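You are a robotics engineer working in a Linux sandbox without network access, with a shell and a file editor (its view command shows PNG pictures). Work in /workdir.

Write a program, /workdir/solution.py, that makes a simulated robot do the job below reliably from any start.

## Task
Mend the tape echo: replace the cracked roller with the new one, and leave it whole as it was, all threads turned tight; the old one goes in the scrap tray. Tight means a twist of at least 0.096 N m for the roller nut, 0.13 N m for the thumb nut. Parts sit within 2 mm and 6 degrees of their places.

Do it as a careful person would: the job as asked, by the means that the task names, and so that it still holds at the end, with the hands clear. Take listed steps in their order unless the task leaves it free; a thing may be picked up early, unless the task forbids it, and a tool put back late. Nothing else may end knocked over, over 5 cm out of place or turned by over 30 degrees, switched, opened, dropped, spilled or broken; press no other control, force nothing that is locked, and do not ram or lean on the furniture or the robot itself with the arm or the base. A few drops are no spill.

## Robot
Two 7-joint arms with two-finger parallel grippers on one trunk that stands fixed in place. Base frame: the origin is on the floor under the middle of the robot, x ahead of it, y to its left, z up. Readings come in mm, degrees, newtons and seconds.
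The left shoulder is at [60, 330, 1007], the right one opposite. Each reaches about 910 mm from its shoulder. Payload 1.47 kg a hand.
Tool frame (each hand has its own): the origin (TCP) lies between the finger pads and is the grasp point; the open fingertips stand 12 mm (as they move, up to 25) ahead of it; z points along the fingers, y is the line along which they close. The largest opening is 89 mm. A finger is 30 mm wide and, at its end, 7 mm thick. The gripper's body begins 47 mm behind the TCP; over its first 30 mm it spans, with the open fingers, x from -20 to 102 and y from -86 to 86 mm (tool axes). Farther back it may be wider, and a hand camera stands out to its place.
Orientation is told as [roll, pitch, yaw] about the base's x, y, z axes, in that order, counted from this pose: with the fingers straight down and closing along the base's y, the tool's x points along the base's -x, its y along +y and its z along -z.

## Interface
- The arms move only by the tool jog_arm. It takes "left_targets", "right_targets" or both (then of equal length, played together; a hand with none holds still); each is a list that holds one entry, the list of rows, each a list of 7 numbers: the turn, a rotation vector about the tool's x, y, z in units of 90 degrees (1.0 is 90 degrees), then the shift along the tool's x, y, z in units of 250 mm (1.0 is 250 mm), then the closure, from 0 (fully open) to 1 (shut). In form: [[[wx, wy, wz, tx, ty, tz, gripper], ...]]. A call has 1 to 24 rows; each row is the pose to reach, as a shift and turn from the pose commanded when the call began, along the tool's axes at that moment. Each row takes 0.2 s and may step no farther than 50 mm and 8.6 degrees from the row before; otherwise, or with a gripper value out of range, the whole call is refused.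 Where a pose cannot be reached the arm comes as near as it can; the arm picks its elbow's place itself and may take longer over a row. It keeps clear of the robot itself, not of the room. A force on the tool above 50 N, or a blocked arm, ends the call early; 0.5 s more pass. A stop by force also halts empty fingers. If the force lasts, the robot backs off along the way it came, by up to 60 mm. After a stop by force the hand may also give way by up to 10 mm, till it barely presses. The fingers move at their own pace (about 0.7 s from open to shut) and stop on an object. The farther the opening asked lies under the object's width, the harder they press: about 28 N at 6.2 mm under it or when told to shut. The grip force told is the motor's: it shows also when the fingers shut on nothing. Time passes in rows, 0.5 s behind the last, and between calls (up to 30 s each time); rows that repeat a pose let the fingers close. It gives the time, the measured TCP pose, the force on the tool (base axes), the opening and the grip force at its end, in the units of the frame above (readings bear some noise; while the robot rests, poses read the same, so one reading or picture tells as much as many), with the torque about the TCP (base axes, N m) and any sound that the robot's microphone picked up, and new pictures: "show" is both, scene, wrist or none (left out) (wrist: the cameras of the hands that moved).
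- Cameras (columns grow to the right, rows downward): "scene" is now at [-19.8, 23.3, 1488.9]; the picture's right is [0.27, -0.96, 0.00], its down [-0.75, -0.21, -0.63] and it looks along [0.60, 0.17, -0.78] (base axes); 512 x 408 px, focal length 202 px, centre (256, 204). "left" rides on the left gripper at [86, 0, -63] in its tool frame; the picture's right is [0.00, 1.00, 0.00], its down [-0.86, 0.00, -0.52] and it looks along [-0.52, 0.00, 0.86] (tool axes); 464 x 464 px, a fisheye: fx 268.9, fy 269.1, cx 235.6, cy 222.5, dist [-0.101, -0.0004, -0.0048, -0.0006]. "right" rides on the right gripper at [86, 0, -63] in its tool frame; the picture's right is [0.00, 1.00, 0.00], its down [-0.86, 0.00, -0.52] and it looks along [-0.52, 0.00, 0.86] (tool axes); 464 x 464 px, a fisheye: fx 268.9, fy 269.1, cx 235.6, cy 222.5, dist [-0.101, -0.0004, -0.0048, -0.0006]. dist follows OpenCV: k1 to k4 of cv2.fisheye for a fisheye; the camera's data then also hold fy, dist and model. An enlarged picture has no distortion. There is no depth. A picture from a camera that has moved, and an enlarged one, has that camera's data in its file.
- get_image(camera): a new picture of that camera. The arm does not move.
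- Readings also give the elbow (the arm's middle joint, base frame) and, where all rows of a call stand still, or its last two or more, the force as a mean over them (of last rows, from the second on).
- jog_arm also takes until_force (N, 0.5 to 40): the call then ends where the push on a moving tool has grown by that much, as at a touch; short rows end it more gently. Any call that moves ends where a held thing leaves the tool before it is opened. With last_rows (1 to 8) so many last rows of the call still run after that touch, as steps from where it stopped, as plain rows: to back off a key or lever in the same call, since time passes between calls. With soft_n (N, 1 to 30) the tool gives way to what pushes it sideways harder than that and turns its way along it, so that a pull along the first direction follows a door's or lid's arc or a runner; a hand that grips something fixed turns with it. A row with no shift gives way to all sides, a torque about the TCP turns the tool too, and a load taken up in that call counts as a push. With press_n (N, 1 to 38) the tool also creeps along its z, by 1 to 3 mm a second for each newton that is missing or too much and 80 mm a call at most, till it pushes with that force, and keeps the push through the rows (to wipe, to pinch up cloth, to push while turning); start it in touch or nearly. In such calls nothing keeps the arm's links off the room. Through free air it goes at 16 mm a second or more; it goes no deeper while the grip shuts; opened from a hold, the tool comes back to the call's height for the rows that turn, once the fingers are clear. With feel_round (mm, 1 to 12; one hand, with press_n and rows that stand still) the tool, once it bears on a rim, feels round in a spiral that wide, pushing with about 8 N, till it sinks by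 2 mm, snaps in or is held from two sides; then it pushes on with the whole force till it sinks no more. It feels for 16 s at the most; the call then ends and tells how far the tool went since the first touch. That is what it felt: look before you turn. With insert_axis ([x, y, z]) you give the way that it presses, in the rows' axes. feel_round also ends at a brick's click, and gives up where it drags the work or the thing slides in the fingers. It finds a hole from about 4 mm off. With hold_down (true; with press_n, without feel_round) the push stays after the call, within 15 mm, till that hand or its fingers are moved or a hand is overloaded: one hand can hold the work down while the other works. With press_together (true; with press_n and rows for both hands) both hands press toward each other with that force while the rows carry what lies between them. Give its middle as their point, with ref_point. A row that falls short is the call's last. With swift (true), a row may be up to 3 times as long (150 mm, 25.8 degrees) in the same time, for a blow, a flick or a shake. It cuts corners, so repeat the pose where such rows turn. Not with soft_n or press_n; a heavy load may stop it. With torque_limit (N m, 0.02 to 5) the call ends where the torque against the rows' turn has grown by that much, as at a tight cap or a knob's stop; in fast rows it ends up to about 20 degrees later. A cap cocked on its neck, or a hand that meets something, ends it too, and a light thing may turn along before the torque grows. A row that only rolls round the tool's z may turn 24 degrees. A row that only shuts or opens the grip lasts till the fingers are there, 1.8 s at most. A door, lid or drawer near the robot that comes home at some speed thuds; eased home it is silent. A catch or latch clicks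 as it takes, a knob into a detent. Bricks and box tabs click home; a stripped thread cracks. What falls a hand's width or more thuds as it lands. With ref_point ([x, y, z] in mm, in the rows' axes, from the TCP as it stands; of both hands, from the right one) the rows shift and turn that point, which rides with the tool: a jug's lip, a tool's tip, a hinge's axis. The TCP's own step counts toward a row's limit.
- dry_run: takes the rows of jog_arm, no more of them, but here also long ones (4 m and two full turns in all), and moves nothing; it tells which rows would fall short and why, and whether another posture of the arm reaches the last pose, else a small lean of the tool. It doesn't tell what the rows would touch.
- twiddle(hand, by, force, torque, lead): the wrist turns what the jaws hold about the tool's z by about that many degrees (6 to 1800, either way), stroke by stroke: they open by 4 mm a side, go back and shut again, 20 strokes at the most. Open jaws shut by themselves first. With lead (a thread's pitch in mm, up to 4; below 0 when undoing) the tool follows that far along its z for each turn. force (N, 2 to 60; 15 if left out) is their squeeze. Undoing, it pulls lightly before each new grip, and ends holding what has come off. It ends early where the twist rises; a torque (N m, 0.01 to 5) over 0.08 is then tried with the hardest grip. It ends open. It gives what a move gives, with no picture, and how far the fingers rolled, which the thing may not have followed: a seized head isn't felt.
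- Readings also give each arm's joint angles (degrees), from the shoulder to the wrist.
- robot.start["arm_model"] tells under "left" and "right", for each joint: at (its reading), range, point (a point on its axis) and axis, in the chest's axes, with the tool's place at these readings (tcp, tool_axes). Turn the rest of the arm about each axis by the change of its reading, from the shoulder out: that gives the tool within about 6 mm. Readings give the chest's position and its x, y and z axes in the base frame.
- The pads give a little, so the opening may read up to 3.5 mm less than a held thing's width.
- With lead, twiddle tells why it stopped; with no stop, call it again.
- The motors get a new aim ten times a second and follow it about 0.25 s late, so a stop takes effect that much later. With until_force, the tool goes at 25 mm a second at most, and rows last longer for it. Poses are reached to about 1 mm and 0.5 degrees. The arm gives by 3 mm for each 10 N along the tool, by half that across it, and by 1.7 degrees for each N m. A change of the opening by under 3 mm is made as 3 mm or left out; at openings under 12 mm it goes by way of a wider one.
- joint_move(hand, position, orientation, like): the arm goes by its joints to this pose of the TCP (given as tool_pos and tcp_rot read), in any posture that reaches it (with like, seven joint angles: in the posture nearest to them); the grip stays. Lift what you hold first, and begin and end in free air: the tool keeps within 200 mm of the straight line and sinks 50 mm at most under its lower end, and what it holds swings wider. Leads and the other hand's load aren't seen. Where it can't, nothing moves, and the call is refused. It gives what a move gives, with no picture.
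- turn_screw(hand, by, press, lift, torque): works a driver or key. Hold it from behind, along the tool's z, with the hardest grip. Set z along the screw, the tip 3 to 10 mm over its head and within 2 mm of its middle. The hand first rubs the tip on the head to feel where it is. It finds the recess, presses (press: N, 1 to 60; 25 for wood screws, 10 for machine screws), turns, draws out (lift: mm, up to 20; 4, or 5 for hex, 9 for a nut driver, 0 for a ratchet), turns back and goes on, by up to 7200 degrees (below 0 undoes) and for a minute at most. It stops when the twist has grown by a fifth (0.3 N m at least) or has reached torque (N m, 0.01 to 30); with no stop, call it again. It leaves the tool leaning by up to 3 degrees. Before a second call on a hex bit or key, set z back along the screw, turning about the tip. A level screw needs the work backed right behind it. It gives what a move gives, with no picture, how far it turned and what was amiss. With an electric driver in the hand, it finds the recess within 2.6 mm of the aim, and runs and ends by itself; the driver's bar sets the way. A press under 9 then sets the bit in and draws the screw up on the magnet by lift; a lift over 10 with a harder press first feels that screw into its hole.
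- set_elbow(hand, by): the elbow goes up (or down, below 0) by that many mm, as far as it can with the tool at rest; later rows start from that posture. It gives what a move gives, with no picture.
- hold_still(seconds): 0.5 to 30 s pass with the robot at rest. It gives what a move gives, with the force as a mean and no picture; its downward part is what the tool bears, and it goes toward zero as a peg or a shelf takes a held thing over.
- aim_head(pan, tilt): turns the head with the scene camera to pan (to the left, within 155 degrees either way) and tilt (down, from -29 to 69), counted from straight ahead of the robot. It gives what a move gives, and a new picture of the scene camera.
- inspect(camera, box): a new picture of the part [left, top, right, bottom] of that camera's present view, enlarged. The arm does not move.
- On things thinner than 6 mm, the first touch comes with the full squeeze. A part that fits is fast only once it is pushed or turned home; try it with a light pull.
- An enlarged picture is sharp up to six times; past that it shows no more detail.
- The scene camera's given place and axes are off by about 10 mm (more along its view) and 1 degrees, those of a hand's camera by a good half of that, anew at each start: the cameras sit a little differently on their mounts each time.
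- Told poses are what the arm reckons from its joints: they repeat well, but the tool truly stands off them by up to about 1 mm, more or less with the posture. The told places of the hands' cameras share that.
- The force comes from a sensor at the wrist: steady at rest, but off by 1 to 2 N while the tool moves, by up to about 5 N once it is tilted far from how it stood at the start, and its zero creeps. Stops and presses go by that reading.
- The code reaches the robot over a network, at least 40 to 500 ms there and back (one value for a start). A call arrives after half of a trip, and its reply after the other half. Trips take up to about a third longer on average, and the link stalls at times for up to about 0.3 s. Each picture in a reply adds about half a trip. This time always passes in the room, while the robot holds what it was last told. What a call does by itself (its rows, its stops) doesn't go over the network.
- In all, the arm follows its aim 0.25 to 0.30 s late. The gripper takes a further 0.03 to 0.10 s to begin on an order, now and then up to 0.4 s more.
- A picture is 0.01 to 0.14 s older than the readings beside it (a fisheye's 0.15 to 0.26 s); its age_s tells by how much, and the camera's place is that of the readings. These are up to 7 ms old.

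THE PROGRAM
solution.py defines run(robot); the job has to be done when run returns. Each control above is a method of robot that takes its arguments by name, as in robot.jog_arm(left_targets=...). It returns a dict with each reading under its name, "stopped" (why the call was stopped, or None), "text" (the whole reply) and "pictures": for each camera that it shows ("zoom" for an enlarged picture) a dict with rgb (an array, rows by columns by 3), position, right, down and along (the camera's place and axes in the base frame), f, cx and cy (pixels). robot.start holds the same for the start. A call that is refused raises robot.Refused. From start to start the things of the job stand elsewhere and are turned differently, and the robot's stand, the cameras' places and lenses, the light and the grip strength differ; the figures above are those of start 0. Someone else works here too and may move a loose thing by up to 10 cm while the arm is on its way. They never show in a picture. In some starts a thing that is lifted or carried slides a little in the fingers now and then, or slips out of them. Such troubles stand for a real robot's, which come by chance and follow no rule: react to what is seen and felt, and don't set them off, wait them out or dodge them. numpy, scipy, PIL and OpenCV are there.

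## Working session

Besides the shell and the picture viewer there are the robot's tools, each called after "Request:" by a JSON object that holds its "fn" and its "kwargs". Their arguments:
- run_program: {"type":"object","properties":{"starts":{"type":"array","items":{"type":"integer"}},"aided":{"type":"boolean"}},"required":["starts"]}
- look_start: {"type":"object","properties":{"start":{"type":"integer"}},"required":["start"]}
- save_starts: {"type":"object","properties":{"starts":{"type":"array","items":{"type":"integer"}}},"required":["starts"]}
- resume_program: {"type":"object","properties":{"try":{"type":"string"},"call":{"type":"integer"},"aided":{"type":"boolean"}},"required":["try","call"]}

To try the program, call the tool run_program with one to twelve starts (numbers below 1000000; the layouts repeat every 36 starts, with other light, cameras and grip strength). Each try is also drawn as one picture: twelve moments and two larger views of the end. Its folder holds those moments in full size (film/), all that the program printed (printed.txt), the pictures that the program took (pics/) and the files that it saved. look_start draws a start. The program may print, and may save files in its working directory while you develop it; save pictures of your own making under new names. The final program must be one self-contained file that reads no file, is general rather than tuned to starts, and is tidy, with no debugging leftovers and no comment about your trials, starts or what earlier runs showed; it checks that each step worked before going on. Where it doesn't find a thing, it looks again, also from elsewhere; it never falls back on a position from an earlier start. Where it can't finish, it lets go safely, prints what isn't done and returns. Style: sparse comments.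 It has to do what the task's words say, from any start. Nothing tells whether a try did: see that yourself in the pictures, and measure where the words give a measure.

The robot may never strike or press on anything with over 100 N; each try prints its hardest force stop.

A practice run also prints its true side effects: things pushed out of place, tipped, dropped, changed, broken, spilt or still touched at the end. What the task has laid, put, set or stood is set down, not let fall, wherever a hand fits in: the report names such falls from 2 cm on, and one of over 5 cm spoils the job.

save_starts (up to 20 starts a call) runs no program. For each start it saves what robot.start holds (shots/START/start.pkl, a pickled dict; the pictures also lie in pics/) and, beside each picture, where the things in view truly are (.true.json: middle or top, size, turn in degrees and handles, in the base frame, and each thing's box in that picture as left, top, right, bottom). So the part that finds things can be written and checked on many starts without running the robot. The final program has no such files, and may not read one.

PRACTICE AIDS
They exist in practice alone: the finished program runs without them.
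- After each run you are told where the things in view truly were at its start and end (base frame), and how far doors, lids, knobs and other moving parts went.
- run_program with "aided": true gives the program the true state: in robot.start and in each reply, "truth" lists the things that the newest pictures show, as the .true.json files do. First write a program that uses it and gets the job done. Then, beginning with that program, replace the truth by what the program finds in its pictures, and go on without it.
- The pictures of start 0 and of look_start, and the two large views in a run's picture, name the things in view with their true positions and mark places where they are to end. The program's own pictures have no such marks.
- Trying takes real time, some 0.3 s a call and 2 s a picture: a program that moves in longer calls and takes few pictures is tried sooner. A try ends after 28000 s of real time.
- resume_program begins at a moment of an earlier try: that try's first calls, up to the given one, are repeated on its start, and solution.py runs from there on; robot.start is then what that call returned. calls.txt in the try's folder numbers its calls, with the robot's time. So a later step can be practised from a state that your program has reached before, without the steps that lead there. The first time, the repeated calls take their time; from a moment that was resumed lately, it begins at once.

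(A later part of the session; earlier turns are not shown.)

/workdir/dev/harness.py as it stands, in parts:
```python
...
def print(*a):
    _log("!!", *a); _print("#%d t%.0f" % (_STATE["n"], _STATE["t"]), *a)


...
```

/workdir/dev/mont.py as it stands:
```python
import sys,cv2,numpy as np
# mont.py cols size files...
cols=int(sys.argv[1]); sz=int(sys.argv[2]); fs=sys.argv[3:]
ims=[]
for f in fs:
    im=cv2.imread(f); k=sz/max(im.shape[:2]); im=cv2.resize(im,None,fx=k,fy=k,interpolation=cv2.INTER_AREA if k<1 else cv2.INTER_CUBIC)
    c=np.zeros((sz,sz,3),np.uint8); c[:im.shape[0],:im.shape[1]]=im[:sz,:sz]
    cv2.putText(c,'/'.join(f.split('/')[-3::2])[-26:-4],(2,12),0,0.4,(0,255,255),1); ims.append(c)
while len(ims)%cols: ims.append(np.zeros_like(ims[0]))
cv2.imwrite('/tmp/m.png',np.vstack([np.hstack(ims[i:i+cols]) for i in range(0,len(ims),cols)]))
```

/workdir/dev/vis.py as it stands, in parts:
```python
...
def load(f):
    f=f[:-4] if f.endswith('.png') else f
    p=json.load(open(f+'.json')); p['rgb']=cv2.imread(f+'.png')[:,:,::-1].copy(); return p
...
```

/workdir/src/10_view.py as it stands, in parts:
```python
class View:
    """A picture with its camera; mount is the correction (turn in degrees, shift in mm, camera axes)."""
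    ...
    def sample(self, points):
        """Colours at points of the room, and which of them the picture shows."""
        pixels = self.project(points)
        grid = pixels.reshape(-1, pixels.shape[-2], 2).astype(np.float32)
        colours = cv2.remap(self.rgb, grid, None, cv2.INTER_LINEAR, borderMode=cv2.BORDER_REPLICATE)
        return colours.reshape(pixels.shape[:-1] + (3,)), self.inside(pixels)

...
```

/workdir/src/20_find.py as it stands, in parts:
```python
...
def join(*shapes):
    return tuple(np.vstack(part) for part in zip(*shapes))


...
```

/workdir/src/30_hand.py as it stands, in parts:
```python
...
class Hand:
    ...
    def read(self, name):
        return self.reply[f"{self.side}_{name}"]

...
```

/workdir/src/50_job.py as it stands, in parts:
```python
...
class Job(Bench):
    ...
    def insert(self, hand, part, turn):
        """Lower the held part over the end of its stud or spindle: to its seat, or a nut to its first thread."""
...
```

```bash
cd /workdir; sed -n '1,400p' runs/012_start0/log.txt | cut -c1-230 | awk '$1+0>=1 && $1+0<=64 || /sight|==|!!|>/' | head -120
```

```text
1 t7 prepare/find_echo/confirm_echo/go l  p [409.4, 330.0, 1056.3] [-0.1, -0.1, 25.0] F [-0.2, 0.1, 0.0] Mz 0.0 op 88.7 0.0 j7 -123.0 el 517.0
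2 t9 prepare/find_echo/confirm_echo/go r  p [409.8, -330.5, 1056.7] [0.2, 0.0, -25.1] F [0.0, 0.1, 0.1] Mz 0.0 op 88.7 0.2 j7 -139.2 el -426.0
3 t12 prepare/find_echo/confirm_echo/go l  p [601.9, 79.2, 1016.3] [0.0, -0.2, 14.9] F [-0.4, -0.3, 0.0] Mz 0.0 op 88.7 0.1 j7 -121.2 el 340.0
4 prepare/find_echo/confirm_echo/survey get_image left
   == confirm_echo ['', ''] True (array([642.4,  79.9, 732. ]), 1.0)
5 t14 prepare/calibrate/over/go l  p [610.3, 154.8, 922.7] [-0.2, -0.1, 19.9] F [0.0, -0.3, 0.2] Mz 0.0 op 88.7 0.0 j7 -120.6 el 387.9
6 prepare/calibrate/look inspect left
      sight thumb nut [641.09 154.89 843.  ] -> [5.78 1.89 0.  ] score 0.84 r 3.40 share 0.94 warm 0.06 | true ([640.0, 155.0, 845.0], 0, -90.0)
7 t16 prepare/calibrate/fingers l  p [610.4, 154.6, 923.2] [-0.2, -0.1, 19.9] F [0.0, -0.3, 0.3] Mz 0.0 op 7.2 0.1 j7 -120.6 el 387.9
8 t17 prepare/calibrate/go l  p [647.1, 155.6, 888.1] [-0.2, 0.0, 19.9] F [-0.1, -0.3, 0.5] Mz 0.0 op 7.2 0.0 j7 -121.2 el 382.0
9 t19 prepare/calibrate/go l {'until_force': 2.5} p [646.7, 156.6, 875.9] [-0.2, -0.1, 19.9] F [-0.3, -0.3, 0.6] Mz 0.0 op 7.2 0.1 j7 -121.3 el 380.9
      > stopped in row 10 (left hand): touch
10 t20 prepare/calibrate/go l  p [646.9, 156.8, 892.1] [0.3, -0.1, 19.9] F [-0.3, 0.1, 0.0] Mz 0.0 op 7.2 0.0 j7 -121.6 el 378.0
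11 t22 prepare/calibrate/fingers l  p [646.8, 156.4, 892.1] [0.3, 0.0, 19.9] F [-0.3, 0.1, -0.2] Mz 0.0 op 69.9 0.1 j7 -121.6 el 378.0
12 t23 prepare/calibrate/go l  p [616.7, 156.0, 931.5] [0.4, -0.1, 19.9] F [-0.3, -0.2, -0.2] Mz 0.0 op 69.9 0.2 j7 -121.0 el 386.0
13 prepare/calibrate/look inspect left
      sight thumb nut [646.88 156.78 850.74] -> [-5.79 -1.86  0.  ] score 0.91 r 3.24 share 0.96 warm 0.06 | true ([640.0, 155.0, 845.0], 0, -90.0)
14 t24 prepare/calibrate/go l  p [647.0, 156.4, 891.3] [0.4, 0.0, 19.9] F [-0.3, 0.3, -0.3] Mz 0.0 op 69.9 0.0 j7 -121.7 el 376.9
15 prepare/calibrate/look inspect left
      sight thumb nut [646.88 156.78 850.74] -> [-6.09 -2.28  0.  ] score 0.88 r 3.18 share 0.89 warm 0.07 | true ([640.0, 155.0, 845.0], 0, -90.0)
16 t27 prepare/calibrate/go l  p [647.2, 156.3, 891.6] [0.2, -0.2, 80.2] F [-0.3, -0.3, 0.4] Mz 0.0 op 69.9 0.0 j7 -65.6 el 358.1
17 prepare/calibrate/look inspect left
      sight thumb nut [646.88 156.78 850.74] -> [-7.29 -2.38  0.  ] score 0.96 r 3.16 share 0.98 warm -0.00 | true ([640.0, 155.0, 845.0], 0, -90.0)
18 t30 prepare/calibrate/go l  p [647.0, 157.0, 892.2] [0.1, -0.1, 140.2] F [-0.3, -0.2, -0.1] Mz 0.0 op 69.9 0.1 j7 -5.5 el 360.0
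19 prepare/calibrate/look inspect left
      sight thumb nut [646.88 156.78 850.74] -> [-7.44 -2.78  0.  ] score 0.95 r 3.17 share 0.98 warm 0.01 | true ([640.0, 155.0, 845.0], 0, -90.0)
20 t32 prepare/calibrate/go l  p [646.7, 157.0, 891.7] [0.0, -0.1, -159.7] F [-0.3, -0.3, 0.1] Mz 0.0 op 69.9 0.1 j7 54.8 el 361.2
21 prepare/calibrate/look inspect left
      sight thumb nut [646.88 156.78 850.74] -> [-7.32 -3.74  0.  ] score 0.90 r 3.18 share 0.92 warm 0.04 | true ([640.0, 155.0, 845.0], 0, -90.0)
22 t33 prepare/calibrate/go l  p [616.7, 156.5, 931.8] [0.0, -0.1, -159.8] F [-0.7, -0.2, 0.2] Mz 0.0 op 69.9 0.0 j7 54.8 el 366.0
23 prepare/calibrate/look inspect left
      sight thumb nut [646.88 156.78 850.74] -> [-9.32 -4.01  0.  ] score 0.79 r 3.23 share 0.83 warm 0.04 | true ([640.0, 155.0, 845.0], 0, -90.0)
24 t37 prepare/calibrate/go l  p [617.0, 156.0, 931.8] [0.1, -0.1, 109.9] F [0.0, 0.0, 0.0] Mz 0.0 op 69.9 0.1 j7 -28.3 el 400.0
25 prepare/calibrate/look inspect left
      sight thumb nut [646.88 156.78 850.74] -> [-8.53 -1.16  0.  ] score 0.97 r 3.22 share 0.95 warm 0.00 | true ([640.0, 155.0, 845.0], 0, -90.0)
   == calibrate [''] None (array([ 0.41,  0.11,  0.24, -0.68, -0.51, -5.94]), array([641.21,  78.74, 739.74]))
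26 t40 use/rest/over/go l  p [410.2, 329.3, 1025.7] [0.3, 0.0, 24.9] F [-0.1, -0.2, -0.1] Mz 0.0 op 69.9 0.1 j7 -111.8 el 571.0
27 t44 prepare/calibrate/over/go r  p [612.8, 4.5, 931.4] [0.0, -0.3, -20.3] F [0.2, -0.2, 0.4] Mz 0.01 op 88.7 0.0 j7 -136.2 el -183.1
28 prepare/calibrate/look inspect right
      sight thumb nut [642.52   3.75 850.74] -> [5.35 4.75 0.  ] score 0.60 r 3.44 share 0.77 warm 0.13 | true ([640.0, 5.0, 845.0], 0, -90.0)
29 t46 prepare/calibrate/fingers r  p [612.7, 4.2, 931.6] [0.0, -0.3, -20.3] F [0.1, -0.3, 0.0] Mz 0.01 op 7.5 0.1 j7 -136.3 el -183.0
30 t47 prepare/calibrate/go r  p [648.6, 8.4, 898.1] [0.1, -0.3, -20.2] F [0.2, -0.6, 0.5] Mz 0.01 op 7.5 0.0 j7 -137.0 el -176.2
31 t51 prepare/calibrate/go r {'until_force': 2.5} p [648.6, 8.7, 876.1] [0.0, -0.3, -20.3] F [0.4, -0.2, 1.2] Mz 0.01 op 7.5 0.0 j7 -137.1 el -174.0
      > stopped in row 14 (right hand): touch
32 t52 prepare/calibrate/go r  p [646.7, 8.4, 891.9] [0.1, 0.4, -20.3] F [0.2, -0.4, 0.0] Mz 0.01 op 7.5 0.1 j7 -137.0 el -177.0
33 t53 prepare/calibrate/fingers r  p [647.4, 8.6, 892.0] [0.1, 0.4, -20.3] F [0.0, -0.4, -0.1] Mz 0.01 op 69.6 0.0 j7 -137.0 el -177.1
34 t54 prepare/calibrate/go r  p [617.7, 8.2, 932.1] [0.1, 0.4, -19.8] F [0.3, -0.1, 0.1] Mz 0.01 op 69.6 0.1 j7 -136.1 el -184.1
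35 prepare/calibrate/look inspect right
      sight thumb nut [647.87   8.5  850.93] -> [-1.22 -0.2   0.  ] score 0.66 r 3.41 share 0.77 warm 0.13 | true ([640.0, 5.0, 845.0], 0, -90.0)
36 t56 prepare/calibrate/go r  p [647.4, 8.3, 891.9] [0.0, 0.6, -19.8] F [0.0, -0.2, 0.2] Mz 0.01 op 69.6 0.1 j7 -137.0 el -179.1
37 prepare/calibrate/look inspect right
      sight thumb nut [647.87   8.5  850.93] -> [-2.44 -0.39  0.  ] score 0.65 r 3.40 share 0.77 warm 0.11 | true ([640.0, 5.0, 845.0], 0, -90.0)
38 t58 prepare/calibrate/go r  p [647.3, 8.4, 891.8] [-0.1, 0.3, -79.7] F [0.0, -0.3, 0.3] Mz 0.01 op 69.6 0.1 j7 -80.5 el -166.1
39 prepare/calibrate/look inspect right
      sight thumb nut [647.87   8.5  850.93] -> [-1.9  -7.71  0.  ] score 0.75 r 3.42 share 0.76 warm 0.11 | true ([640.0, 5.0, 845.0], 0, -90.0)
40 t61 prepare/calibrate/go r  p [647.5, 8.6, 892.4] [-0.4, 0.1, -139.7] F [0.0, -0.1, 0.0] Mz 0.0 op 69.6 0.1 j7 -23.7 el -153.1
41 prepare/calibrate/look inspect right
      sight thumb nut [647.87   8.5  850.93] -> [ -8.48 -10.2    0.  ] score 0.74 r 3.42 share 0.89 warm 0.12 | true ([640.0, 5.0, 845.0], 0, -90.0)
42 t63 prepare/calibrate/go r  p [647.4, 8.3, 891.8] [0.0, 0.0, 160.0] F [0.1, -0.2, 0.1] Mz 0.01 op 69.6 0.1 j7 33.9 el -141.2
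43 prepare/calibrate/look inspect right
      sight thumb nut [647.87   8.5  850.93] -> [-14.08  -6.53   0.  ] score 0.88 r 3.41 share 0.94 warm 0.08 | true ([640.0, 5.0, 845.0], 0, -90.0)
44 t64 prepare/calibrate/go r  p [617.9, 8.9, 932.9] [-0.1, -0.2, 160.2] F [0.2, -0.5, 0.3] Mz 0.0 op 69.6 0.0 j7 34.2 el -141.0
45 prepare/calibrate/look inspect right
      sight thumb nut [647.87   8.5  850.93] -> [-13.4   -6.85   0.  ] score 0.65 r 3.37 share 0.83 warm 0.08 | true ([640.0, 5.0, 845.0], 0, -90.0)
46 t68 prepare/calibrate/go r  p [618.0, 8.1, 932.5] [-0.4, -0.1, -109.8] F [0.1, -0.3, 0.2] Mz 0.0 op 69.6 0.0 j7 -50.6 el -165.1
47 prepare/calibrate/look inspect right
      sight thumb nut [647.87   8.5  850.93] -> [-4.61 -9.69  0.  ] score 0.84 r 3.40 share 0.80 warm 0.11 | true ([640.0, 5.0, 845.0], 0, -90.0)
   == calibrate [''] None (array([ 0.79, -0.32, -0.09, -4.09, -1.63, -0.2 ]), array([638.65,  80.02, 739.93]))
48 t72 use/rest/over/go r  p [410.9, -331.4, 1025.0] [-0.1, 0.2, -24.8] F [0.1, -0.3, 0.2] Mz 0.0 op 69.6 0.1 j7 -133.5 el -461.0
49 t75 prepare/measure_echo/over/go l  p [638.7, 80.6, 909.7] [0.2, -0.2, 90.8] F [0.4, 0.2, 0.6] Mz 0.0 op 69.9 0.1 j7 -43.5 el 345.1
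50 prepare/measure_echo/look inspect left
      sight thumb nut [639.96   5.03 850.93] -> [ 0.47 -0.53  0.  ] score 0.78 r 3.35 share 0.96 warm 0.05 | true ([640.0, 5.0, 845.0], 0, -90.0)
51 prepare/measure_echo/look inspect left
      sight thumb nut [637.34 155.   850.93] -> [ 2.52 -3.21  0.  ] score 0.99 r 3.24 share 0.95 warm 0.00 | true ([640.0, 155.0, 845.0], 0, -90.0)
!! Trouble: the thumb nuts are not where they belong.
52 t77 prepare/recover/fingers l  p [638.4, 80.2, 909.5] [0.2, -0.2, 91.2] F [0.0, 0.0, 0.0] Mz 0.0 op 69.9 0.1 j7 -43.0 el 345.2
53 t78 prepare/measure_echo/over/go l  p [638.4, 80.1, 909.4] [0.2, -0.2, 91.2] F [-0.3, 0.0, 0.0] Mz 0.0 op 69.9 0.0 j7 -43.0 el 345.2
54 prepare/measure_echo/look inspect left
      sight thumb nut [639.96   5.03 850.93] -> [-0.07 -1.42  0.  ] score 0.82 r 3.34 share 0.97 warm 0.04 | true ([640.0, 5.0, 845.0], 0, -90.0)
55 prepare/measure_echo/look inspect left
      sight thumb nut [637.34 155.   850.93] -> [ 2.83 -3.03  0.  ] score 0.99 r 3.24 share 0.97 warm -0.01 | true ([640.0, 155.0, 845.0], 0, -90.0)
   == measure_echo [] None (array([640.03,  77.79, 739.93]), np.float64(-0.10852676385015135))
56 t79 prepare/map_table/fingers l  p [638.4, 80.1, 909.4] [0.2, -0.2, 91.2] F [-0.1, -0.1, 0.0] Mz 0.0 op 88.7 0.1 j7 -43.0 el 345.2
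57 t82 prepare/map_table/over/go l  p [580.1, 337.9, 985.5] [0.2, 0.3, 19.9] F [-0.6, 0.2, -0.1] Mz 0.0 op 88.7 0.1 j7 -129.5 el 503.9
58 prepare/map_table/survey get_image left
59 t84 use/rest/over/go l  p [410.0, 329.7, 1025.8] [0.2, 0.1, 25.0] F [-0.1, -0.1, -0.1] Mz 0.0 op 88.7 0.1 j7 -117.1 el 547.1
60 t86 prepare/map_table/fingers r  p [411.4, -331.1, 1025.0] [-0.2, 0.2, -24.8] F [0.3, -0.3, -0.1] Mz -0.01 op 88.7 0.1 j7 -133.5 el -460.1
61 t88 prepare/map_table/over/go r  p [580.4, -182.5, 984.8] [0.0, 0.4, -19.8] F [0.1, -0.3, 0.3] Mz 0.0 op 88.7 0.2 j7 -156.3 el -235.0
62 prepare/map_table/survey get_image right
   == map_table ['new roller'] None (array([652.03, 359.79, 743.93]), array([ 566.98, -128.2 ,  739.93]), False)
63 t90 prepare/approach/fingers r  p [580.5, -182.5, 984.8] [0.1, 0.4, -19.8] F [0.1, -0.2, 0.2] Mz 0.0 op 39.1 0.1 j7 -156.3 el -235.0
64 t94 prepare/approach/over/go r  p [566.8, -155.2, 938.2] [-0.3, 0.0, -152.8] F [0.0, -0.4, 0.0] Mz 0.0 op 39.1 0.0 j7 -33.2 el -159.0
      sight new roller [ 566.98 -128.2   753.93] -> [0.92 0.91 0.  ] score 0.95 r 7.03 share 0.95 warm 0.16 | true ([567.0, -128.0, 747.0], 0, 37.0)
      sight thumb nut [640.17 152.79 850.93] -> [-0.01  0.68  0.  ] score 0.91 r 3.28 share 0.94 warm 0.03 | true ([640.0, 155.0, 845.0], 0, -90.0)
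      sight thumb nut [640.16 153.47 850.93] -> [0.02 0.03 0.  ] score 0.90 r 3.30 share 0.93 warm 0.02 | true ([640.0, 155.0, 845.0], 0, -90.0)
      > fingers rolled: -840.0
      > strokes: 6
      > fingers rolled: -720.0
      > strokes: 5
      > fingers rolled: -720.0
      > strokes: 5
      > stopped: it has come off its thread and is still held
   == free_spot ['', 'left thumb nut', ''] (array([525.03, 207.79, 739.93]), 15) 
      > stopped in row 7 (left hand): touch
      sight thumb nut [525.01 207.65 751.93] -> [-0.19 -1.39  0.  ] score 0.91 r 3.30 share 0.99 warm 0.06 | true ([525.0, 208.0, 746.0], 0, 98.0)
   == take_off ['left thumb nut'] None 
      sight thumb nut [639.89   2.79 850.93] -> [0.87 1.26 0.  ] score 0.86 r 3.31 share 0.87 warm 0.04 | true ([640.0, 5.0, 845.0], 0, -90.0)
      sight thumb nut [640.76   4.05 850.93] -> [-0.77 -0.85  0.  ] score 0.79 r 3.32 share 0.86 warm 0.03 | true ([640.0, 5.0, 845.0], 0, -90.0)
      > fingers rolled: -821.0
      > strokes: 7
      > fingers rolled: -475.0
      > strokes: 7
      > fingers rolled: -880.0
      > strokes: 6
      > stopped: it has come off its thread and is still held
   == free_spot ['', 'right thumb nut', ''] (array([530.03, -22.21, 739.93]), 15) 
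      > stopped in row 7 (left hand): touch
      sight thumb nut [529.76 -22.43 751.93] -> [ 0.62 -1.16  0.  ] score 0.92 r 3.32 share 0.99 warm 0.08 | true ([530.0, -22.0, 746.0], 0, 16.0)
   == take_off ['right thumb nut'] None 
      sight head cover [639.89   2.79 838.93] -> None score 0.86 r 3.58 share 0.39 warm 0.02 | true ([640.0, 80.0, 831.0], 0, -90.0)
```

```bash
cd /workdir; grep -n "sight head" runs/012_start{0,1}/log.txt | head -12 | cut -c1-220; awk '/^13[4-9] |^14[0-1] /{p=1} /^142 /{p=0} p' runs/012_start0/log.txt | cut -c1-250; ls runs/012_start0/pics | grep png | tail -12;  python3 dev/mont.py 4 400 runs/012_start0/pics/{116,117}_zoom.png runs/012_start1/pics/{111,112}_zoom.png
```

```text
runs/012_start0/log.txt:172:      sight head cover [639.89   2.79 838.93] -> None score 0.86 r 3.58 share 0.39 warm 0.02 | true ([640.0, 80.0, 831.0], 0, -90.0)
runs/012_start0/log.txt:174:      sight head cover [640.17 152.79 838.93] -> None score 0.51 r 3.91 share 0.23 warm 0.01 | true ([640.0, 80.0, 831.0], 0, -90.0)
runs/012_start0/log.txt:180:      sight head cover [639.89   2.79 838.93] -> None score 0.81 r 3.57 share 0.39 warm 0.02 | true ([640.0, 80.0, 831.0], 0, -90.0)
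runs/012_start0/log.txt:181:      sight head cover [639.89   2.79 841.93] -> None score 0.78 r 3.49 share 0.40 warm 0.02 | true ([640.0, 80.0, 831.0], 0, -90.0)
runs/012_start0/log.txt:182:      sight head cover [639.89   2.79 844.93] -> None score 0.73 r 3.40 share 0.41 warm 0.02 | true ([640.0, 80.0, 831.0], 0, -90.0)
runs/012_start0/log.txt:183:      sight head cover [639.89   2.79 847.93] -> None score 0.68 r 3.32 share 0.42 warm 0.01 | true ([640.0, 80.0, 831.0], 0, -90.0)
runs/012_start0/log.txt:184:      sight head cover [639.89   2.79 850.93] -> None score 0.65 r 3.32 share 0.27 warm 0.02 | true ([640.0, 80.0, 831.0], 0, -90.0)
runs/012_start0/log.txt:190:      sight head cover [665.89  -5.21 812.93] -> None  | true ([640.0, 80.0, 831.0], 0, -90.0)
runs/012_start0/log.txt:192:      sight head cover [666.17 144.79 812.93] -> None score 0.16 r 4.18 share 0.21 warm 0.00 | true ([640.0, 80.0, 831.0], 0, -90.0)
runs/012_start0/log.txt:197:      sight head cover [665.89  -5.29 812.93] -> None score 0.17 r 4.45 share 0.21 warm -0.00 | true ([640.0, 80.0, 831.0], 0, -90.0)
runs/012_start0/log.txt:199:      sight head cover [666.17 144.71 812.93] -> None score 0.18 r 4.53 share 0.21 warm 0.01 | true ([640.0, 80.0, 831.0], 0, -90.0)
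runs/012_start0/log.txt:204:      sight head cover [606.5  -37.   812.93] -> None score 0.16 r 4.40 share 0.22 warm 0.04 | true ([640.0, 80.0, 831.0], 0, -90.0)
134 take_off/search/look inspect left
135 take_off/search/measure/look inspect left
      sight head cover [606.5  -37.   812.93] -> None score 0.16 r 4.40 share 0.22 warm 0.04 | true ([640.0, 80.0, 831.0], 0, -90.0)
136 take_off/search/measure/look inspect left
      sight head cover [601.55 112.92 812.93] -> None score 0.39 r 4.41 share 0.21 warm 0.01 | true ([640.0, 80.0, 831.0], 0, -90.0)
137 t594 use/rest/over/go l  p [411.9, 330.9, 1025.1] [-0.1, 0.0, 24.7] F [-0.2, 0.2, 0.1] Mz -0.01 op 88.7 0.2 j7 -98.4 el 600.8
138 t596 take_off/search/fingers r  p [416.2, -333.3, 1032.1] [0.1, 0.3, -25.0] F [0.3, -0.6, -0.2] Mz -0.01 op 88.7 0.1 j7 -169.6 el -245.9
139 t600 take_off/search/over/go r  p [673.3, -67.8, 973.6] [-0.1, 0.2, -20.4] F [0.2, -0.7, -0.1] Mz -0.01 op 88.7 0.1 j7 -115.2 el -297.1
      > right hand out of reach, approached as far as the arm can: row 14 (row 14: joint 1 at its end (1 is at the shoulder); short by 18.0 mm and 0.0 degrees)
!! Trouble: the right hand did not get where it should (out of reach).
140 t600 recover/fingers r  p [673.1, -67.7, 973.9] [-0.1, 0.2, -20.4] F [0.3, -0.8, -0.2] Mz -0.02 op 88.7 0.1 j7 -115.2 el -298.0
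141 t605 use/rest/over/go r  p [425.1, -307.8, 1028.2] [0.3, -0.5, -24.3] F [-0.1, -1.6, -0.5] Mz 0.0 op 88.7 0.0 j7 -100.4 el -590.1
      > the right upper arm leant on something, up to 39 N
      > hardest press of base, trunk or arm so far: 38 N
      > stopped in row 14 (right hand): the arm was blocked; the commanded pose is now the measured one
!! Trouble: the right hand did not get where it should (stopped in row 14 (right hand): the arm was blocked; the commanded pose is now the measured one).
140_zoom.png
141_zoom.png
145_zoom.png
149_zoom.png
150_zoom.png
151_zoom.png
154_zoom.png
155_zoom.png
156_zoom.png
159_zoom.png
160_zoom.png
161_zoom.png[ WARN:0@0.007] global loadsave.cpp:275 findDecoder imread_('runs/012_start0/pics/116_zoom.png'): can't open/read file: check file path/integrity
Traceback (most recent call last):
  File "/workdir/dev/mont.py", line 6, in <module>
    im=cv2.imread(f); k=sz/max(im.shape[:2]); im=cv2.resize(im,None,fx=k,fy=k,interpolation=cv2.INTER_AREA if k<1 else cv2.INTER_CUBIC)
                               ^^^^^^^^
AttributeError: 'NoneType' object has no attribute 'shape'
```

View /tmp/m.png

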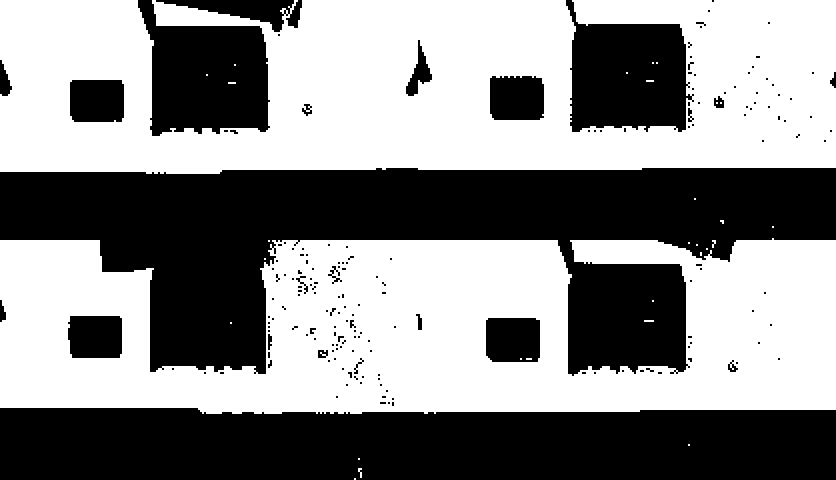

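View /workdir/runs/012_start0/film.png

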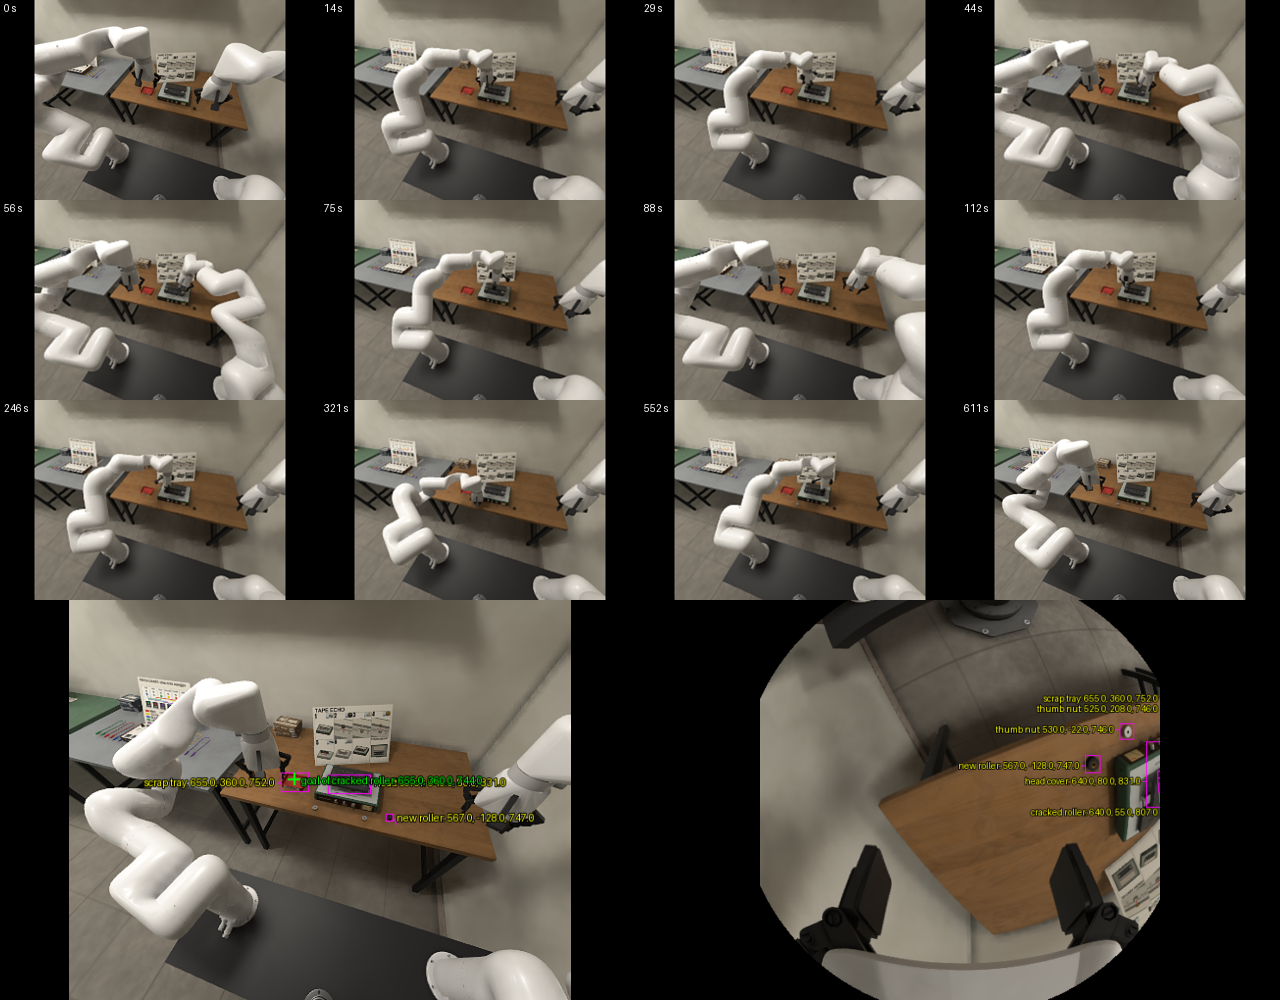

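```bash
cd /workdir; sed -n '1,12p;108,120p' runs/012_start0/calls.txt | tr '\n' ';'; echo; ls runs/012_start0/pics | grep png | tr '\n' ' ' | cut -c1-900; echo; python3 - <<'E'
import pickle,numpy as np
for s in (0,1):
  d=pickle.load(open(f'/workdir/runs/012_start{s}/replies.pkl','rb'))
  for h in ('right',):
    last=None
    for i,r in enumerate(d['replies'][:150 if s==0 else 190]):
        if h+'_joint angles' not in r: continue
        j=np.array(r[h+'_joint angles'])
        if last is None or np.abs(j-last)[:6].max()>14:
            print(s,h[0],i,np.round(r[h+'_tool_pos']).astype(int),np.round(r[h+'_tcp_rot']).astype(int),np.round(j).astype(int),np.round(r[h+'_elbow']).astype(int)); last=j
E
```

```text
1 7.4 s jog_arm;2 9.2 s jog_arm;3 11.6 s jog_arm;4 11.7 s get_image;5 13.9 s jog_arm;6 14.0 s inspect;7 15.7 s jog_arm;8 16.7 s jog_arm;9 19.3 s jog_arm;10 20.2 s jog_arm;11 21.7 s jog_arm;12 23.0 s jog_arm;108 565.2 s jog_arm;109 567.1 s jog_arm;110 568.3 s jog_arm;111 569.5 s jog_arm;112 569.6 s inspect;113 571.1 s jog_arm;114 572.5 s jog_arm;115 575.3 s jog_arm;116 575.4 s inspect;117 575.5 s inspect;118 576.6 s jog_arm;119 578.2 s jog_arm;120 579.2 s jog_arm;
000_left.png 000_right.png 000_scene.png 005_left.png 008_zoom.png 016_zoom.png 019_zoom.png 021_zoom.png 024_zoom.png 026_zoom.png 028_zoom.png 031_zoom.png 035_zoom.png 043_zoom.png 045_zoom.png 048_zoom.png 051_zoom.png 053_zoom.png 055_zoom.png 058_zoom.png 062_zoom.png 063_zoom.png 066_zoom.png 067_zoom.png 071_left.png 076_right.png 081_zoom.png 088_zoom.png 090_zoom.png 110_zoom.png 115_zoom.png 117_zoom.png 136_zoom.png 140_zoom.png 141_zoom.png 145_zoom.png 149_zoom.png 150_zoom.png 151_zoom.png 154_zoom.png 155_zoom.png 156_zoom.png 159_zoom.png 160_zoom.png 161_zoom.png 

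0 r 0 [ 371 -126 1074] [0 0 0] [  57  -22  -19  120   -7   81 -140] [  40 -394 1297]
0 r 2 [ 410 -330 1057] [  0   0 -25] [  41  -31  -32  126  -16   81 -139] [  -7 -426 1281]
0 r 27 [613   4 931] [  0   0 -20] [  46   39  -23   70   15   73 -136] [ 229 -183 1203]
0 r 40 [648   9 892] [   0    0 -140] [ 50  53 -39  58  32  78 -24] [ 253 -153 1149]
0 r 48 [ 411 -331 1025] [  0   0 -25] [  53  -35  -42  130  -23   79 -134] [   5 -461 1269]
0 r 61 [ 580 -182  985] [  0   0 -20] [  61   20  -53   97   17   72 -156] [ 160 -235 1271]
0 r 64 [ 567 -155  938] [   0    0 -153] [ 79  36 -75 102  37  72 -33] [ 144 -159 1236]
0 r 65 [ 567 -124  898] [ 0  0 90] [ 83  57 -85 100  58  81  76] [ 144  -90 1162]
0 r 67 [ 483 -236  967] [   0    0 -143] [ 111   27 -108  123   28   69  -46] [  64 -202 1276]
0 r 68 [ 416 -334 1032] [  0   0 -25] [ 141   29 -149  129   15   77 -170] [  -1 -245 1286]
0 r 139 [673 -68 974] [  0   0 -20] [ 176  -67  -93   47  -71  103 -115] [ 334 -297 1118]
0 r 141 [ 425 -308 1028] [  0   0 -24] [ 101  -74  -53  123  -55  109 -100] [ 153 -590 1120]
1 r 0 [ 346 -185 1106] [0 0 0] [  62  -34  -24  122  -13   90 -138] [  21 -450 1277]
1 r 3 [ 590  -70 1016] [  0   0 -15] [  55   28  -40   78   17   80 -149] [ 186 -208 1248]
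1 r 8 [ 646 -144  889] [  0   0 -20] [  45   38  -37   85   24   65 -156] [ 231 -202 1214]
1 r 18 [ 646 -144  893] [   0    0 -140] [ 56  46 -56  84  39  71 -44] [ 223 -162 1191]
1 r 22 [ 616 -144  933] [  0   0 160] [ 68  46 -71  88  44  78  12] [ 190 -143 1198]
1 r 24 [ 616 -144  933] [   0    0 -110] [ 60  36 -56  89  31  72 -71] [ 195 -181 1226]
1 r 26 [ 410 -331 1025] [  0   0 -25] [  66  -44  -49  129  -31   84 -125] [  24 -507 1243]
1 r 50 [642 -70 912] [  0   0 -90] [ 58  48 -55  74  39  77 -86] [ 224 -151 1179]
1 r 54 [ 581 -331  985] [  0   0 -20] [  51   16  -58  102   15   70 -171] [ 163 -273 1281]
1 r 56 [ 410 -331 1025] [  0   0 -25] [  52  -35  -41  130  -22   78 -134] [   3 -458 1270]
1 r 62 [ 639 -319  897] [  0   0 -15] [  29   29  -34   95   18   62 -175] [ 231 -269 1243]
1 r 64 [ 415 -333 1032] [  0   0 -25] [  36  -28  -30  129  -13   77 -142] [  -4 -409 1287]
1 r 89 [ 641 -146  901] [  -1    0 -180] [ 38  33 -26  86  16  65   8] [ 232 -227 1227]
1 r 96 [ 641 -145  869] [0 1 1] [  -3   36   27   87  -18   62 -152] [ 270 -317 1217]
1 r 101 [ 529 -200  893] [  0   0 -15] [ -20   10   37  120   -8   53 -144] [ 158 -332 1288]
1 r 103 [ 530 -200  774] [  0   0 -15] [ -15   25   30  124  -21   36 -135] [ 226 -346 1254]
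1 r 108 [ 529 -199  891] [  0   0 -15] [ -20   10   37  120   -8   52 -144] [ 158 -332 1288]
1 r 110 [640 -70 891] [  0   0 -90] [  9  38  22  78 -15  66 -58] [ 275 -278 1206]
1 r 118 [669 -70 965] [  0   0 -20] [   6   46   33   56  -23   83 -127] [ 297 -277 1180]
1 r 128 [580 -71 965] [  0   0 -20] [  -4   26   38   89  -16   71 -123] [ 227 -309 1253]
1 r 132 [ 409 -330 1025] [  0   0 -25] [ -25  -27   20  132   10   74 -164] [ -15 -275 1290]
1 r 142 [ 680 -200  965] [  0   0 -20] [  -8   37   30   70  -18   77 -139] [ 274 -333 1214]
1 r 146 [ 409 -330 1025] [  0   0 -25] [ -27  -28   22  132   10   74 -165] [ -14 -270 1289]
1 r 154 [ 580 -200  965] [  0   0 -20] [ -18   15   36  101  -10   66 -139] [ 182 -337 1279]
1 r 159 [680 -70 965] [  0   0 -20] [   9   49   31   50  -23   86 -128] [ 304 -266 1166]
1 r 166 [ 679 -200  966] [  0   0 -20] [  -9   37   32   70  -19   78 -138] [ 274 -335 1214]
1 r 172 [ 410 -330 1024] [  0   0 -25] [ -30  -28   25  132   12   75 -166] [ -12 -263 1288]
1 r 180 [ 680 -330  965] [  0   0 -20] [ -21   34   31   75  -17   76 -151] [ 257 -377 1225]
1 r 184 [ 409 -330 1025] [  0   0 -25] [ -32  -29   26  132   13   75 -167] [ -13 -258 1286]
```

```bash
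cd /workdir; cat > dev/rep.py <<'E'
import pickle,glob,os,sys,json,cv2,numpy as np
sys.path.insert(0,'/workdir/dev')
from vis import load
def table(run):
    """call number -> picture file"""
    d=pickle.load(open(f'/workdir/runs/{run}/replies.pkl','rb'))
    fs=[f for f in sorted(glob.glob(f'/workdir/runs/{run}/pics/*.png'),key=lambda f:int(os.path.basename(f).split('_')[0])) if not os.path.basename(f).startswith('000_')]
    ns=[i for i,r in enumerate(d['replies']) if i and r['pictures']]
    return d,dict(zip(ns,fs))
if __name__=='__main__':
    # rep.py cols size run:call ...
    fs=[]
    for a in sys.argv[3:]:
        run,ns=a.split(':'); t=table(run)[1]; fs+=[t[int(n)] for n in ns.split(',')]
    os.system(f'python3 /workdir/dev/mont.py {sys.argv[1]} {sys.argv[2]} '+' '.join(fs))
E
python3 dev/rep.py 4 400 012_start0:116,117 012_start1:111,112
```

```text
(no output)
```

View /tmp/m.png

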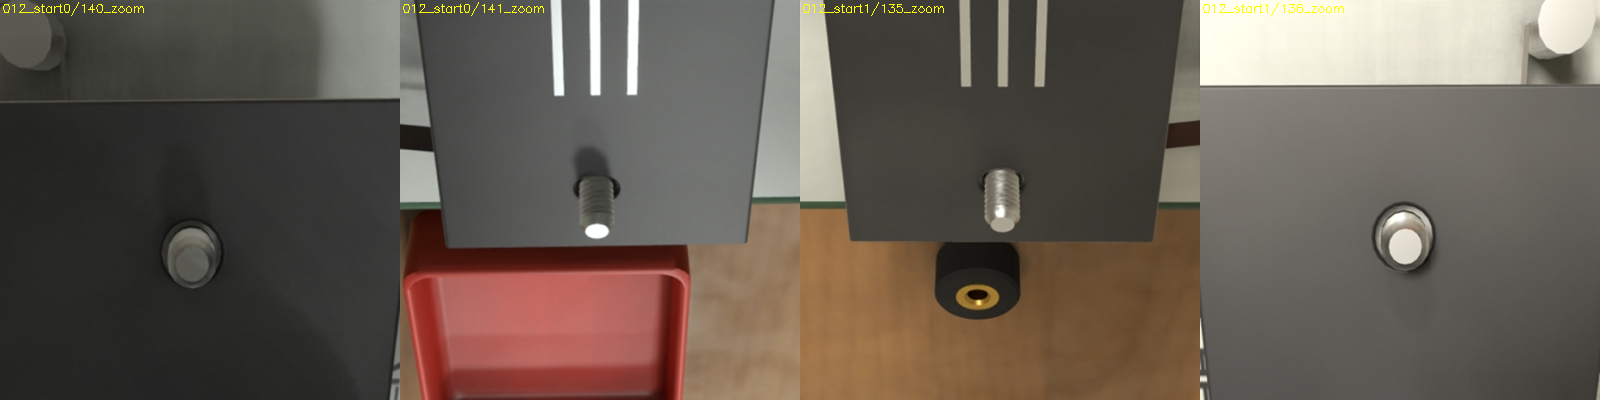

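```bash
cd /workdir; cat > /tmp/t.py <<'E'
import sys,glob; sys.path.insert(0,'/workdir/dev')
from rep import *
exec(''.join(open(f).read() for f in sorted(glob.glob('/workdir/src/[0-3]*.py'))))
np.set_printoptions(precision=2, suppress=True, linewidth=200)
from scipy.signal import find_peaks
def edges(v,a,b,across,w=3):
    n=int(np.linalg.norm(np.subtract(b,a))/.05); t=np.linspace(0,1,n)[:,None]
    P=np.array(a)+t*np.subtract(b,a); C,sh=v.sample(P[None]+np.linspace(-w,w,21)[:,None,None]*np.array(across))
    g=np.linalg.norm(gaussian_filter1d(C.mean(0),2,axis=0,order=1),axis=-1)*sh.all(0); k,_=find_peaks(g,height=g.max()*.12)
    return [(P[i].round(2).tolist()[:2],round(float(g[i]),1)) for i in k]
for run,Y,ns in(('012_start1',-70,(111,112)),('012_start0',80,(116,117))):
    d,t=table(run)
    for s in d['sights']:
        if s['n'] in ns:
            v=View(load(t[s['n']])); v.axes,v.origin=s['axes'],s['origin']; sg=np.sign(s['centre'][1]-Y); z=s['centre'][2]
            print(run,s['n'],'cam',v.origin,s['centre'])
            print(' across',edges(v,[605,Y+sg*45,z],[675,Y+sg*45,z],[0,1,0]))
            print(' across',edges(v,[605,Y+sg*84,z],[675,Y+sg*84,z],[0,1,0]))
            print(' along',[(round(p[1]-Y,2),g) for p,g in edges(v,[640,Y+sg*35,z],[640,Y+sg*100,z],[1,0,0],.5)])
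            print(' along15',[(round(p[1]-Y,2),g) for p,g in edges(v,[655,Y+sg*35,z],[655,Y+sg*100,z],[1,0,0],2)])
# radial profiles of round parts
def radial(f,c,rmax=15):
    v=View(load(f)); return v
E
python3 /tmp/t.py; python3 - <<'E'
import sys; sys.path.insert(0,'/workdir/dev')
from vis import *
p=load('/workdir/runs/006_start0/pics/093_left'); print(p['position'])
E
```

```text
012_start1 111 cam [637.26  19.75 960.52] [ 640.47 -144.93  839.34]
 across [([612.81, -115.0], 35.9), ([633.67, -115.0], 26.7), ([635.27, -115.0], 26.3), ([639.62, -115.0], 25.1), ([641.23, -115.0], 25.5), ([645.58, -115.0], 27.5), ([647.18, -115.0], 26.8), ([667.99, -115.0], 11.7)]
 across [([613.06, -154.0], 10.8), ([637.52, -154.0], 11.4), ([638.72, -154.0], 5.1), ([639.47, -154.0], 9.9), ([641.03, -154.0], 10.2), ([642.83, -154.0], 5.9), ([643.78, -154.0], 12.2), ([668.1, -154.0], 6.4), ([668.45, -154.0], 2.3)]
 along [(-50.16, 16.6), (-71.08, 18.2), (-71.63, 3.6), (-72.08, 3.0), (-72.53, 2.9), (-73.53, 2.5), (-74.03, 3.8), (-74.78, 2.6), (-75.73, 3.2), (-76.28, 2.8), (-76.78, 3.8), (-78.53, 3.3), (-78.93, 3.8), (-79.38, 4.8), (-80.08, 2.7), (-80.64, 12.6), (-81.19, 3.7), (-82.04, 5.1), (-84.09, 10.1), (-88.24, 14.8), (-91.29, 8.8)]
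 along15 [(-91.14, 3.8), (-91.59, 1.5)]
012_start1 112 cam [637.16  19.65 960.52] [639.98   5.07 839.34]
 across []
 across [([615.01, 14.0], 0.0), ([615.26, 14.0], 0.1), ([615.56, 14.0], 0.1), ([615.76, 14.0], 0.0), ([616.01, 14.0], 0.1), ([616.36, 14.0], 0.1), ([616.71, 14.0], 0.0), ([616.91, 14.0], 0.0), ([617.26, 14.0], 0.1), ([617.71, 14.0], 0.1), ([617.91, 14.0], 0.0), ([618.36, 14.0], 0.1), ([618.91, 14.0], 0.0), ([619.41, 14.0], 0.1), ([619.81, 14.0], 0.0), ([620.31, 14.0], 0.1), ([620.71, 14.0], 0.0), ([621.06, 14.0], 0.1), ([621.71, 14.0], 0.1), ([621.96, 14.0], 0.0), ([622.21, 14.0], 0.2), ([622.86, 14.0], 0.1), ([623.41, 14.0], 0.1), ([623.76, 14.0], 0.1), ([624.06, 14.0], 0.0), ([624.26, 14.0], 0.1), ([624.86, 14.0], 0.1), ([625.31, 14.0], 0.1), ([625.51, 14.0], 0.1), ([625.76, 14.0], 0.0), ([626.12, 14.0], 0.1), ([626.57, 14.0], 0.1), ([626.82, 14.0], 0.0), ([627.07, 14.0], 0.1), ([627.37, 14.0], 0.0), ([627.72, 14.0], 0.1), ([628.32, 14.0], 0.1), ([628.52, 14.0], 0.1), ([628.82, 14.0], 0.1), ([629.22, 14.0], 0.0), ([629.57, 14.0], 0.0), ([629.82, 14.0], 0.1), ([630.22, 14.0], 0.1), ([630.52, 14.0], 0.0), ([630.67, 14.0], 0.0), ([631.02, 14.0], 0.0), ([631.22, 14.0], 0.1), ([631.77, 14.0], 0.1), ([632.42, 14.0], 0.1), ([632.87, 14.0], 0.1), ([633.92, 14.0], 0.1), ([634.32, 14.0], 0.1), ([634.67, 14.0], 0.1), ([634.92, 14.0], 0.1), ([635.27, 14.0], 0.1), ([635.52, 14.0], 0.0), ([635.77, 14.0], 0.0), ([636.22, 14.0], 0.1), ([636.47, 14.0], 0.0), ([636.72, 14.0], 0.1), ([637.22, 14.0], 0.1), ([637.52, 14.0], 0.1), ([637.82, 14.0], 0.2), ([638.17, 14.0], 0.0), ([638.37, 14.0], 0.1), ([638.62, 14.0], 0.1), ([638.92, 14.0], 0.1), ([639.17, 14.0], 0.1), ([639.47, 14.0], 0.1), ([639.77, 14.0], 0.0), ([640.13, 14.0], 0.1), ([640.33, 14.0], 0.0), ([640.53, 14.0], 0.0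), ([640.73, 14.0], 0.1), ([641.33, 14.0], 0.0), ([641.83, 14.0], 0.0), ([642.03, 14.0], 0.0), ([642.38, 14.0], 0.1), ([642.73, 14.0], 0.1), ([643.08, 14.0], 0.0), ([643.33, 14.0], 0.0), ([643.78, 14.0], 0.1), ([644.03, 14.0], 0.0), ([644.33, 14.0], 0.1), ([644.88, 14.0], 0.1), ([645.13, 14.0], 0.1), ([645.38, 14.0], 0.1), ([645.88, 14.0], 0.0), ([646.18, 14.0], 0.1), ([646.48, 14.0], 0.0), ([646.83, 14.0], 0.1), ([647.18, 14.0], 0.1), ([647.48, 14.0], 0.1), ([648.08, 14.0], 0.1), ([648.43, 14.0], 0.0), ([648.68, 14.0], 0.1), ([648.93, 14.0], 0.1), ([649.23, 14.0], 0.1), ([649.48, 14.0], 0.1), ([649.78, 14.0], 0.1), ([650.13, 14.0], 0.1), ([650.38, 14.0], 0.0), ([650.68, 14.0], 0.1), ([651.18, 14.0], 0.1), ([652.23, 14.0], 0.1), ([652.68, 14.0], 0.1), ([652.93, 14.0], 0.1), ([653.28, 14.0], 0.1), ([653.73, 14.0], 0.1), ([654.04, 14.0], 0.1), ([654.44, 14.0], 0.1), ([654.84, 14.0], 0.1), ([655.24, 14.0], 0.1), ([655.59, 14.0], 0.1), ([655.89, 14.0], 0.1), ([656.24, 14.0], 0.0), ([656.84, 14.0], 0.1), ([657.44, 14.0], 0.1), ([657.69, 14.0], 0.0), ([658.14, 14.0], 0.1), ([659.14, 14.0], 0.1), ([659.89, 14.0], 0.1), ([660.44, 14.0], 0.1), ([660.84, 14.0], 0.1), ([661.24, 14.0], 0.1), ([661.64, 14.0], 0.1), ([662.44, 14.0], 0.1), ([662.79, 14.0], 0.1), ([663.04, 14.0], 0.1), ([663.29, 14.0], 0.1), ([663.64, 14.0], 0.0)]
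 along [(70.43, 5.4), (70.78, 5.3), (71.23, 41.9), (75.43, 26.4), (76.18, 9.8), (76.48, 8.6), (77.38, 40.2), (77.68, 12.6), (78.18, 19.1), (78.63, 13.5), (91.04, 8.0), (91.29, 38.0)]
 along15 [(90.89, 2.4), (91.09, 6.9), (91.34, 19.1), (92.64, 2.5), (93.24, 2.3), (93.95, 8.1), (94.85, 4.7), (97.35, 3.4)]
012_start0 116 cam [641.07 -13.31 957.73] [639.89   2.79 838.93]
 across []
 across [([614.71, -4.0], 0.1), ([615.46, -4.0], 0.2), ([616.66, -4.0], 0.1), ([617.06, -4.0], 0.1), ([617.51, -4.0], 0.1), ([618.76, -4.0], 0.1), ([619.06, -4.0], 0.1), ([619.71, -4.0], 0.1), ([619.96, -4.0], 0.1), ([620.31, -4.0], 0.1), ([620.76, -4.0], 0.1), ([621.06, -4.0], 0.1), ([621.51, -4.0], 0.1), ([621.86, -4.0], 0.1), ([622.31, -4.0], 0.1), ([622.76, -4.0], 0.1), ([623.06, -4.0], 0.1), ([623.31, -4.0], 0.1), ([623.86, -4.0], 0.1), ([624.56, -4.0], 0.1), ([624.96, -4.0], 0.1), ([625.71, -4.0], 0.1), ([626.32, -4.0], 0.1), ([626.87, -4.0], 0.1), ([627.52, -4.0], 0.1), ([628.07, -4.0], 0.1), ([628.52, -4.0], 0.1), ([629.07, -4.0], 0.1), ([629.77, -4.0], 0.2), ([630.62, -4.0], 0.1), ([631.52, -4.0], 0.1), ([631.77, -4.0], 0.1), ([632.07, -4.0], 0.1), ([632.32, -4.0], 0.1), ([632.62, -4.0], 0.1), ([632.87, -4.0], 0.2), ([633.27, -4.0], 0.1), ([633.62, -4.0], 0.1), ([634.07, -4.0], 0.1), ([634.22, -4.0], 0.1), ([634.52, -4.0], 0.1), ([635.07, -4.0], 0.2), ([635.52, -4.0], 0.1), ([636.02, -4.0], 0.1), ([636.52, -4.0], 0.1), ([636.87, -4.0], 0.2), ([637.82, -4.0], 0.5), ([638.07, -4.0], 0.5), ([638.42, -4.0], 0.5), ([639.32, -4.0], 0.2), ([639.77, -4.0], 0.1), ([640.43, -4.0], 0.1), ([640.83, -4.0], 0.1), ([641.23, -4.0], 0.1), ([641.68, -4.0], 0.1), ([642.43, -4.0], 0.2), ([642.73, -4.0], 0.1), ([643.23, -4.0], 0.1), ([643.68, -4.0], 0.5), ([644.23, -4.0], 0.5), ([645.53, -4.0], 0.1), ([645.98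, -4.0], 0.2), ([646.58, -4.0], 0.2), ([647.03, -4.0], 0.1), ([647.58, -4.0], 0.1), ([647.93, -4.0], 0.1), ([648.23, -4.0], 0.1), ([648.78, -4.0], 0.2), ([649.18, -4.0], 0.1), ([649.48, -4.0], 0.1), ([650.03, -4.0], 0.1), ([650.83, -4.0], 0.1), ([651.18, -4.0], 0.1), ([651.48, -4.0], 0.1), ([651.73, -4.0], 0.1), ([651.98, -4.0], 0.2), ([653.08, -4.0], 0.1), ([653.68, -4.0], 0.1), ([654.79, -4.0], 0.1), ([655.39, -4.0], 0.1), ([656.24, -4.0], 0.1), ([656.89, -4.0], 0.1), ([657.54, -4.0], 0.1), ([658.19, -4.0], 0.1), ([658.54, -4.0], 0.1), ([658.69, -4.0], 0.1), ([659.04, -4.0], 0.1), ([659.34, -4.0], 0.1), ([659.84, -4.0], 0.1), ([660.19, -4.0], 0.1), ([660.94, -4.0], 0.1), ([661.39, -4.0], 0.1), ([661.84, -4.0], 0.1), ([662.49, -4.0], 0.1), ([662.89, -4.0], 0.1), ([663.14, -4.0], 0.1)]
 along [(-71.88, 12.5), (-72.23, 7.1), (-72.68, 11.3), (-77.28, 3.9), (-78.18, 3.1), (-79.18, 25.4), (-79.53, 5.0), (-80.03, 5.9), (-93.19, 11.7), (-93.44, 3.6)]
 along15 [(-93.19, 10.6), (-93.44, 6.1)]
012_start0 117 cam [640.97 -13.31 957.83] [640.17 152.79 838.93]
 across [([612.71, 125.0], 21.2), ([613.16, 125.0], 8.3), ([633.67, 125.0], 31.7), ([635.32, 125.0], 34.9), ([639.67, 125.0], 33.2), ([641.33, 125.0], 36.0), ([645.68, 125.0], 36.6), ([647.28, 125.0], 35.6), ([667.84, 125.0], 4.7), ([668.3, 125.0], 19.4)]
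 across [([612.86, 164.0], 13.1), ([613.31, 164.0], 9.5), ([637.92, 164.0], 2.1), ([638.47, 164.0], 10.2), ([641.73, 164.0], 2.1), ([642.58, 164.0], 11.2), ([667.79, 164.0], 4.1), ([668.45, 164.0], 8.0)]
 along [(48.76, 20.1), (69.63, 3.1), (79.68, 4.7), (83.04, 22.7), (87.19, 21.2), (89.54, 10.6), (97.4, 7.2)]
 along15 [(89.64, 9.2), (97.4, 5.9)]
[640.7, -7.2, 973.6]
```

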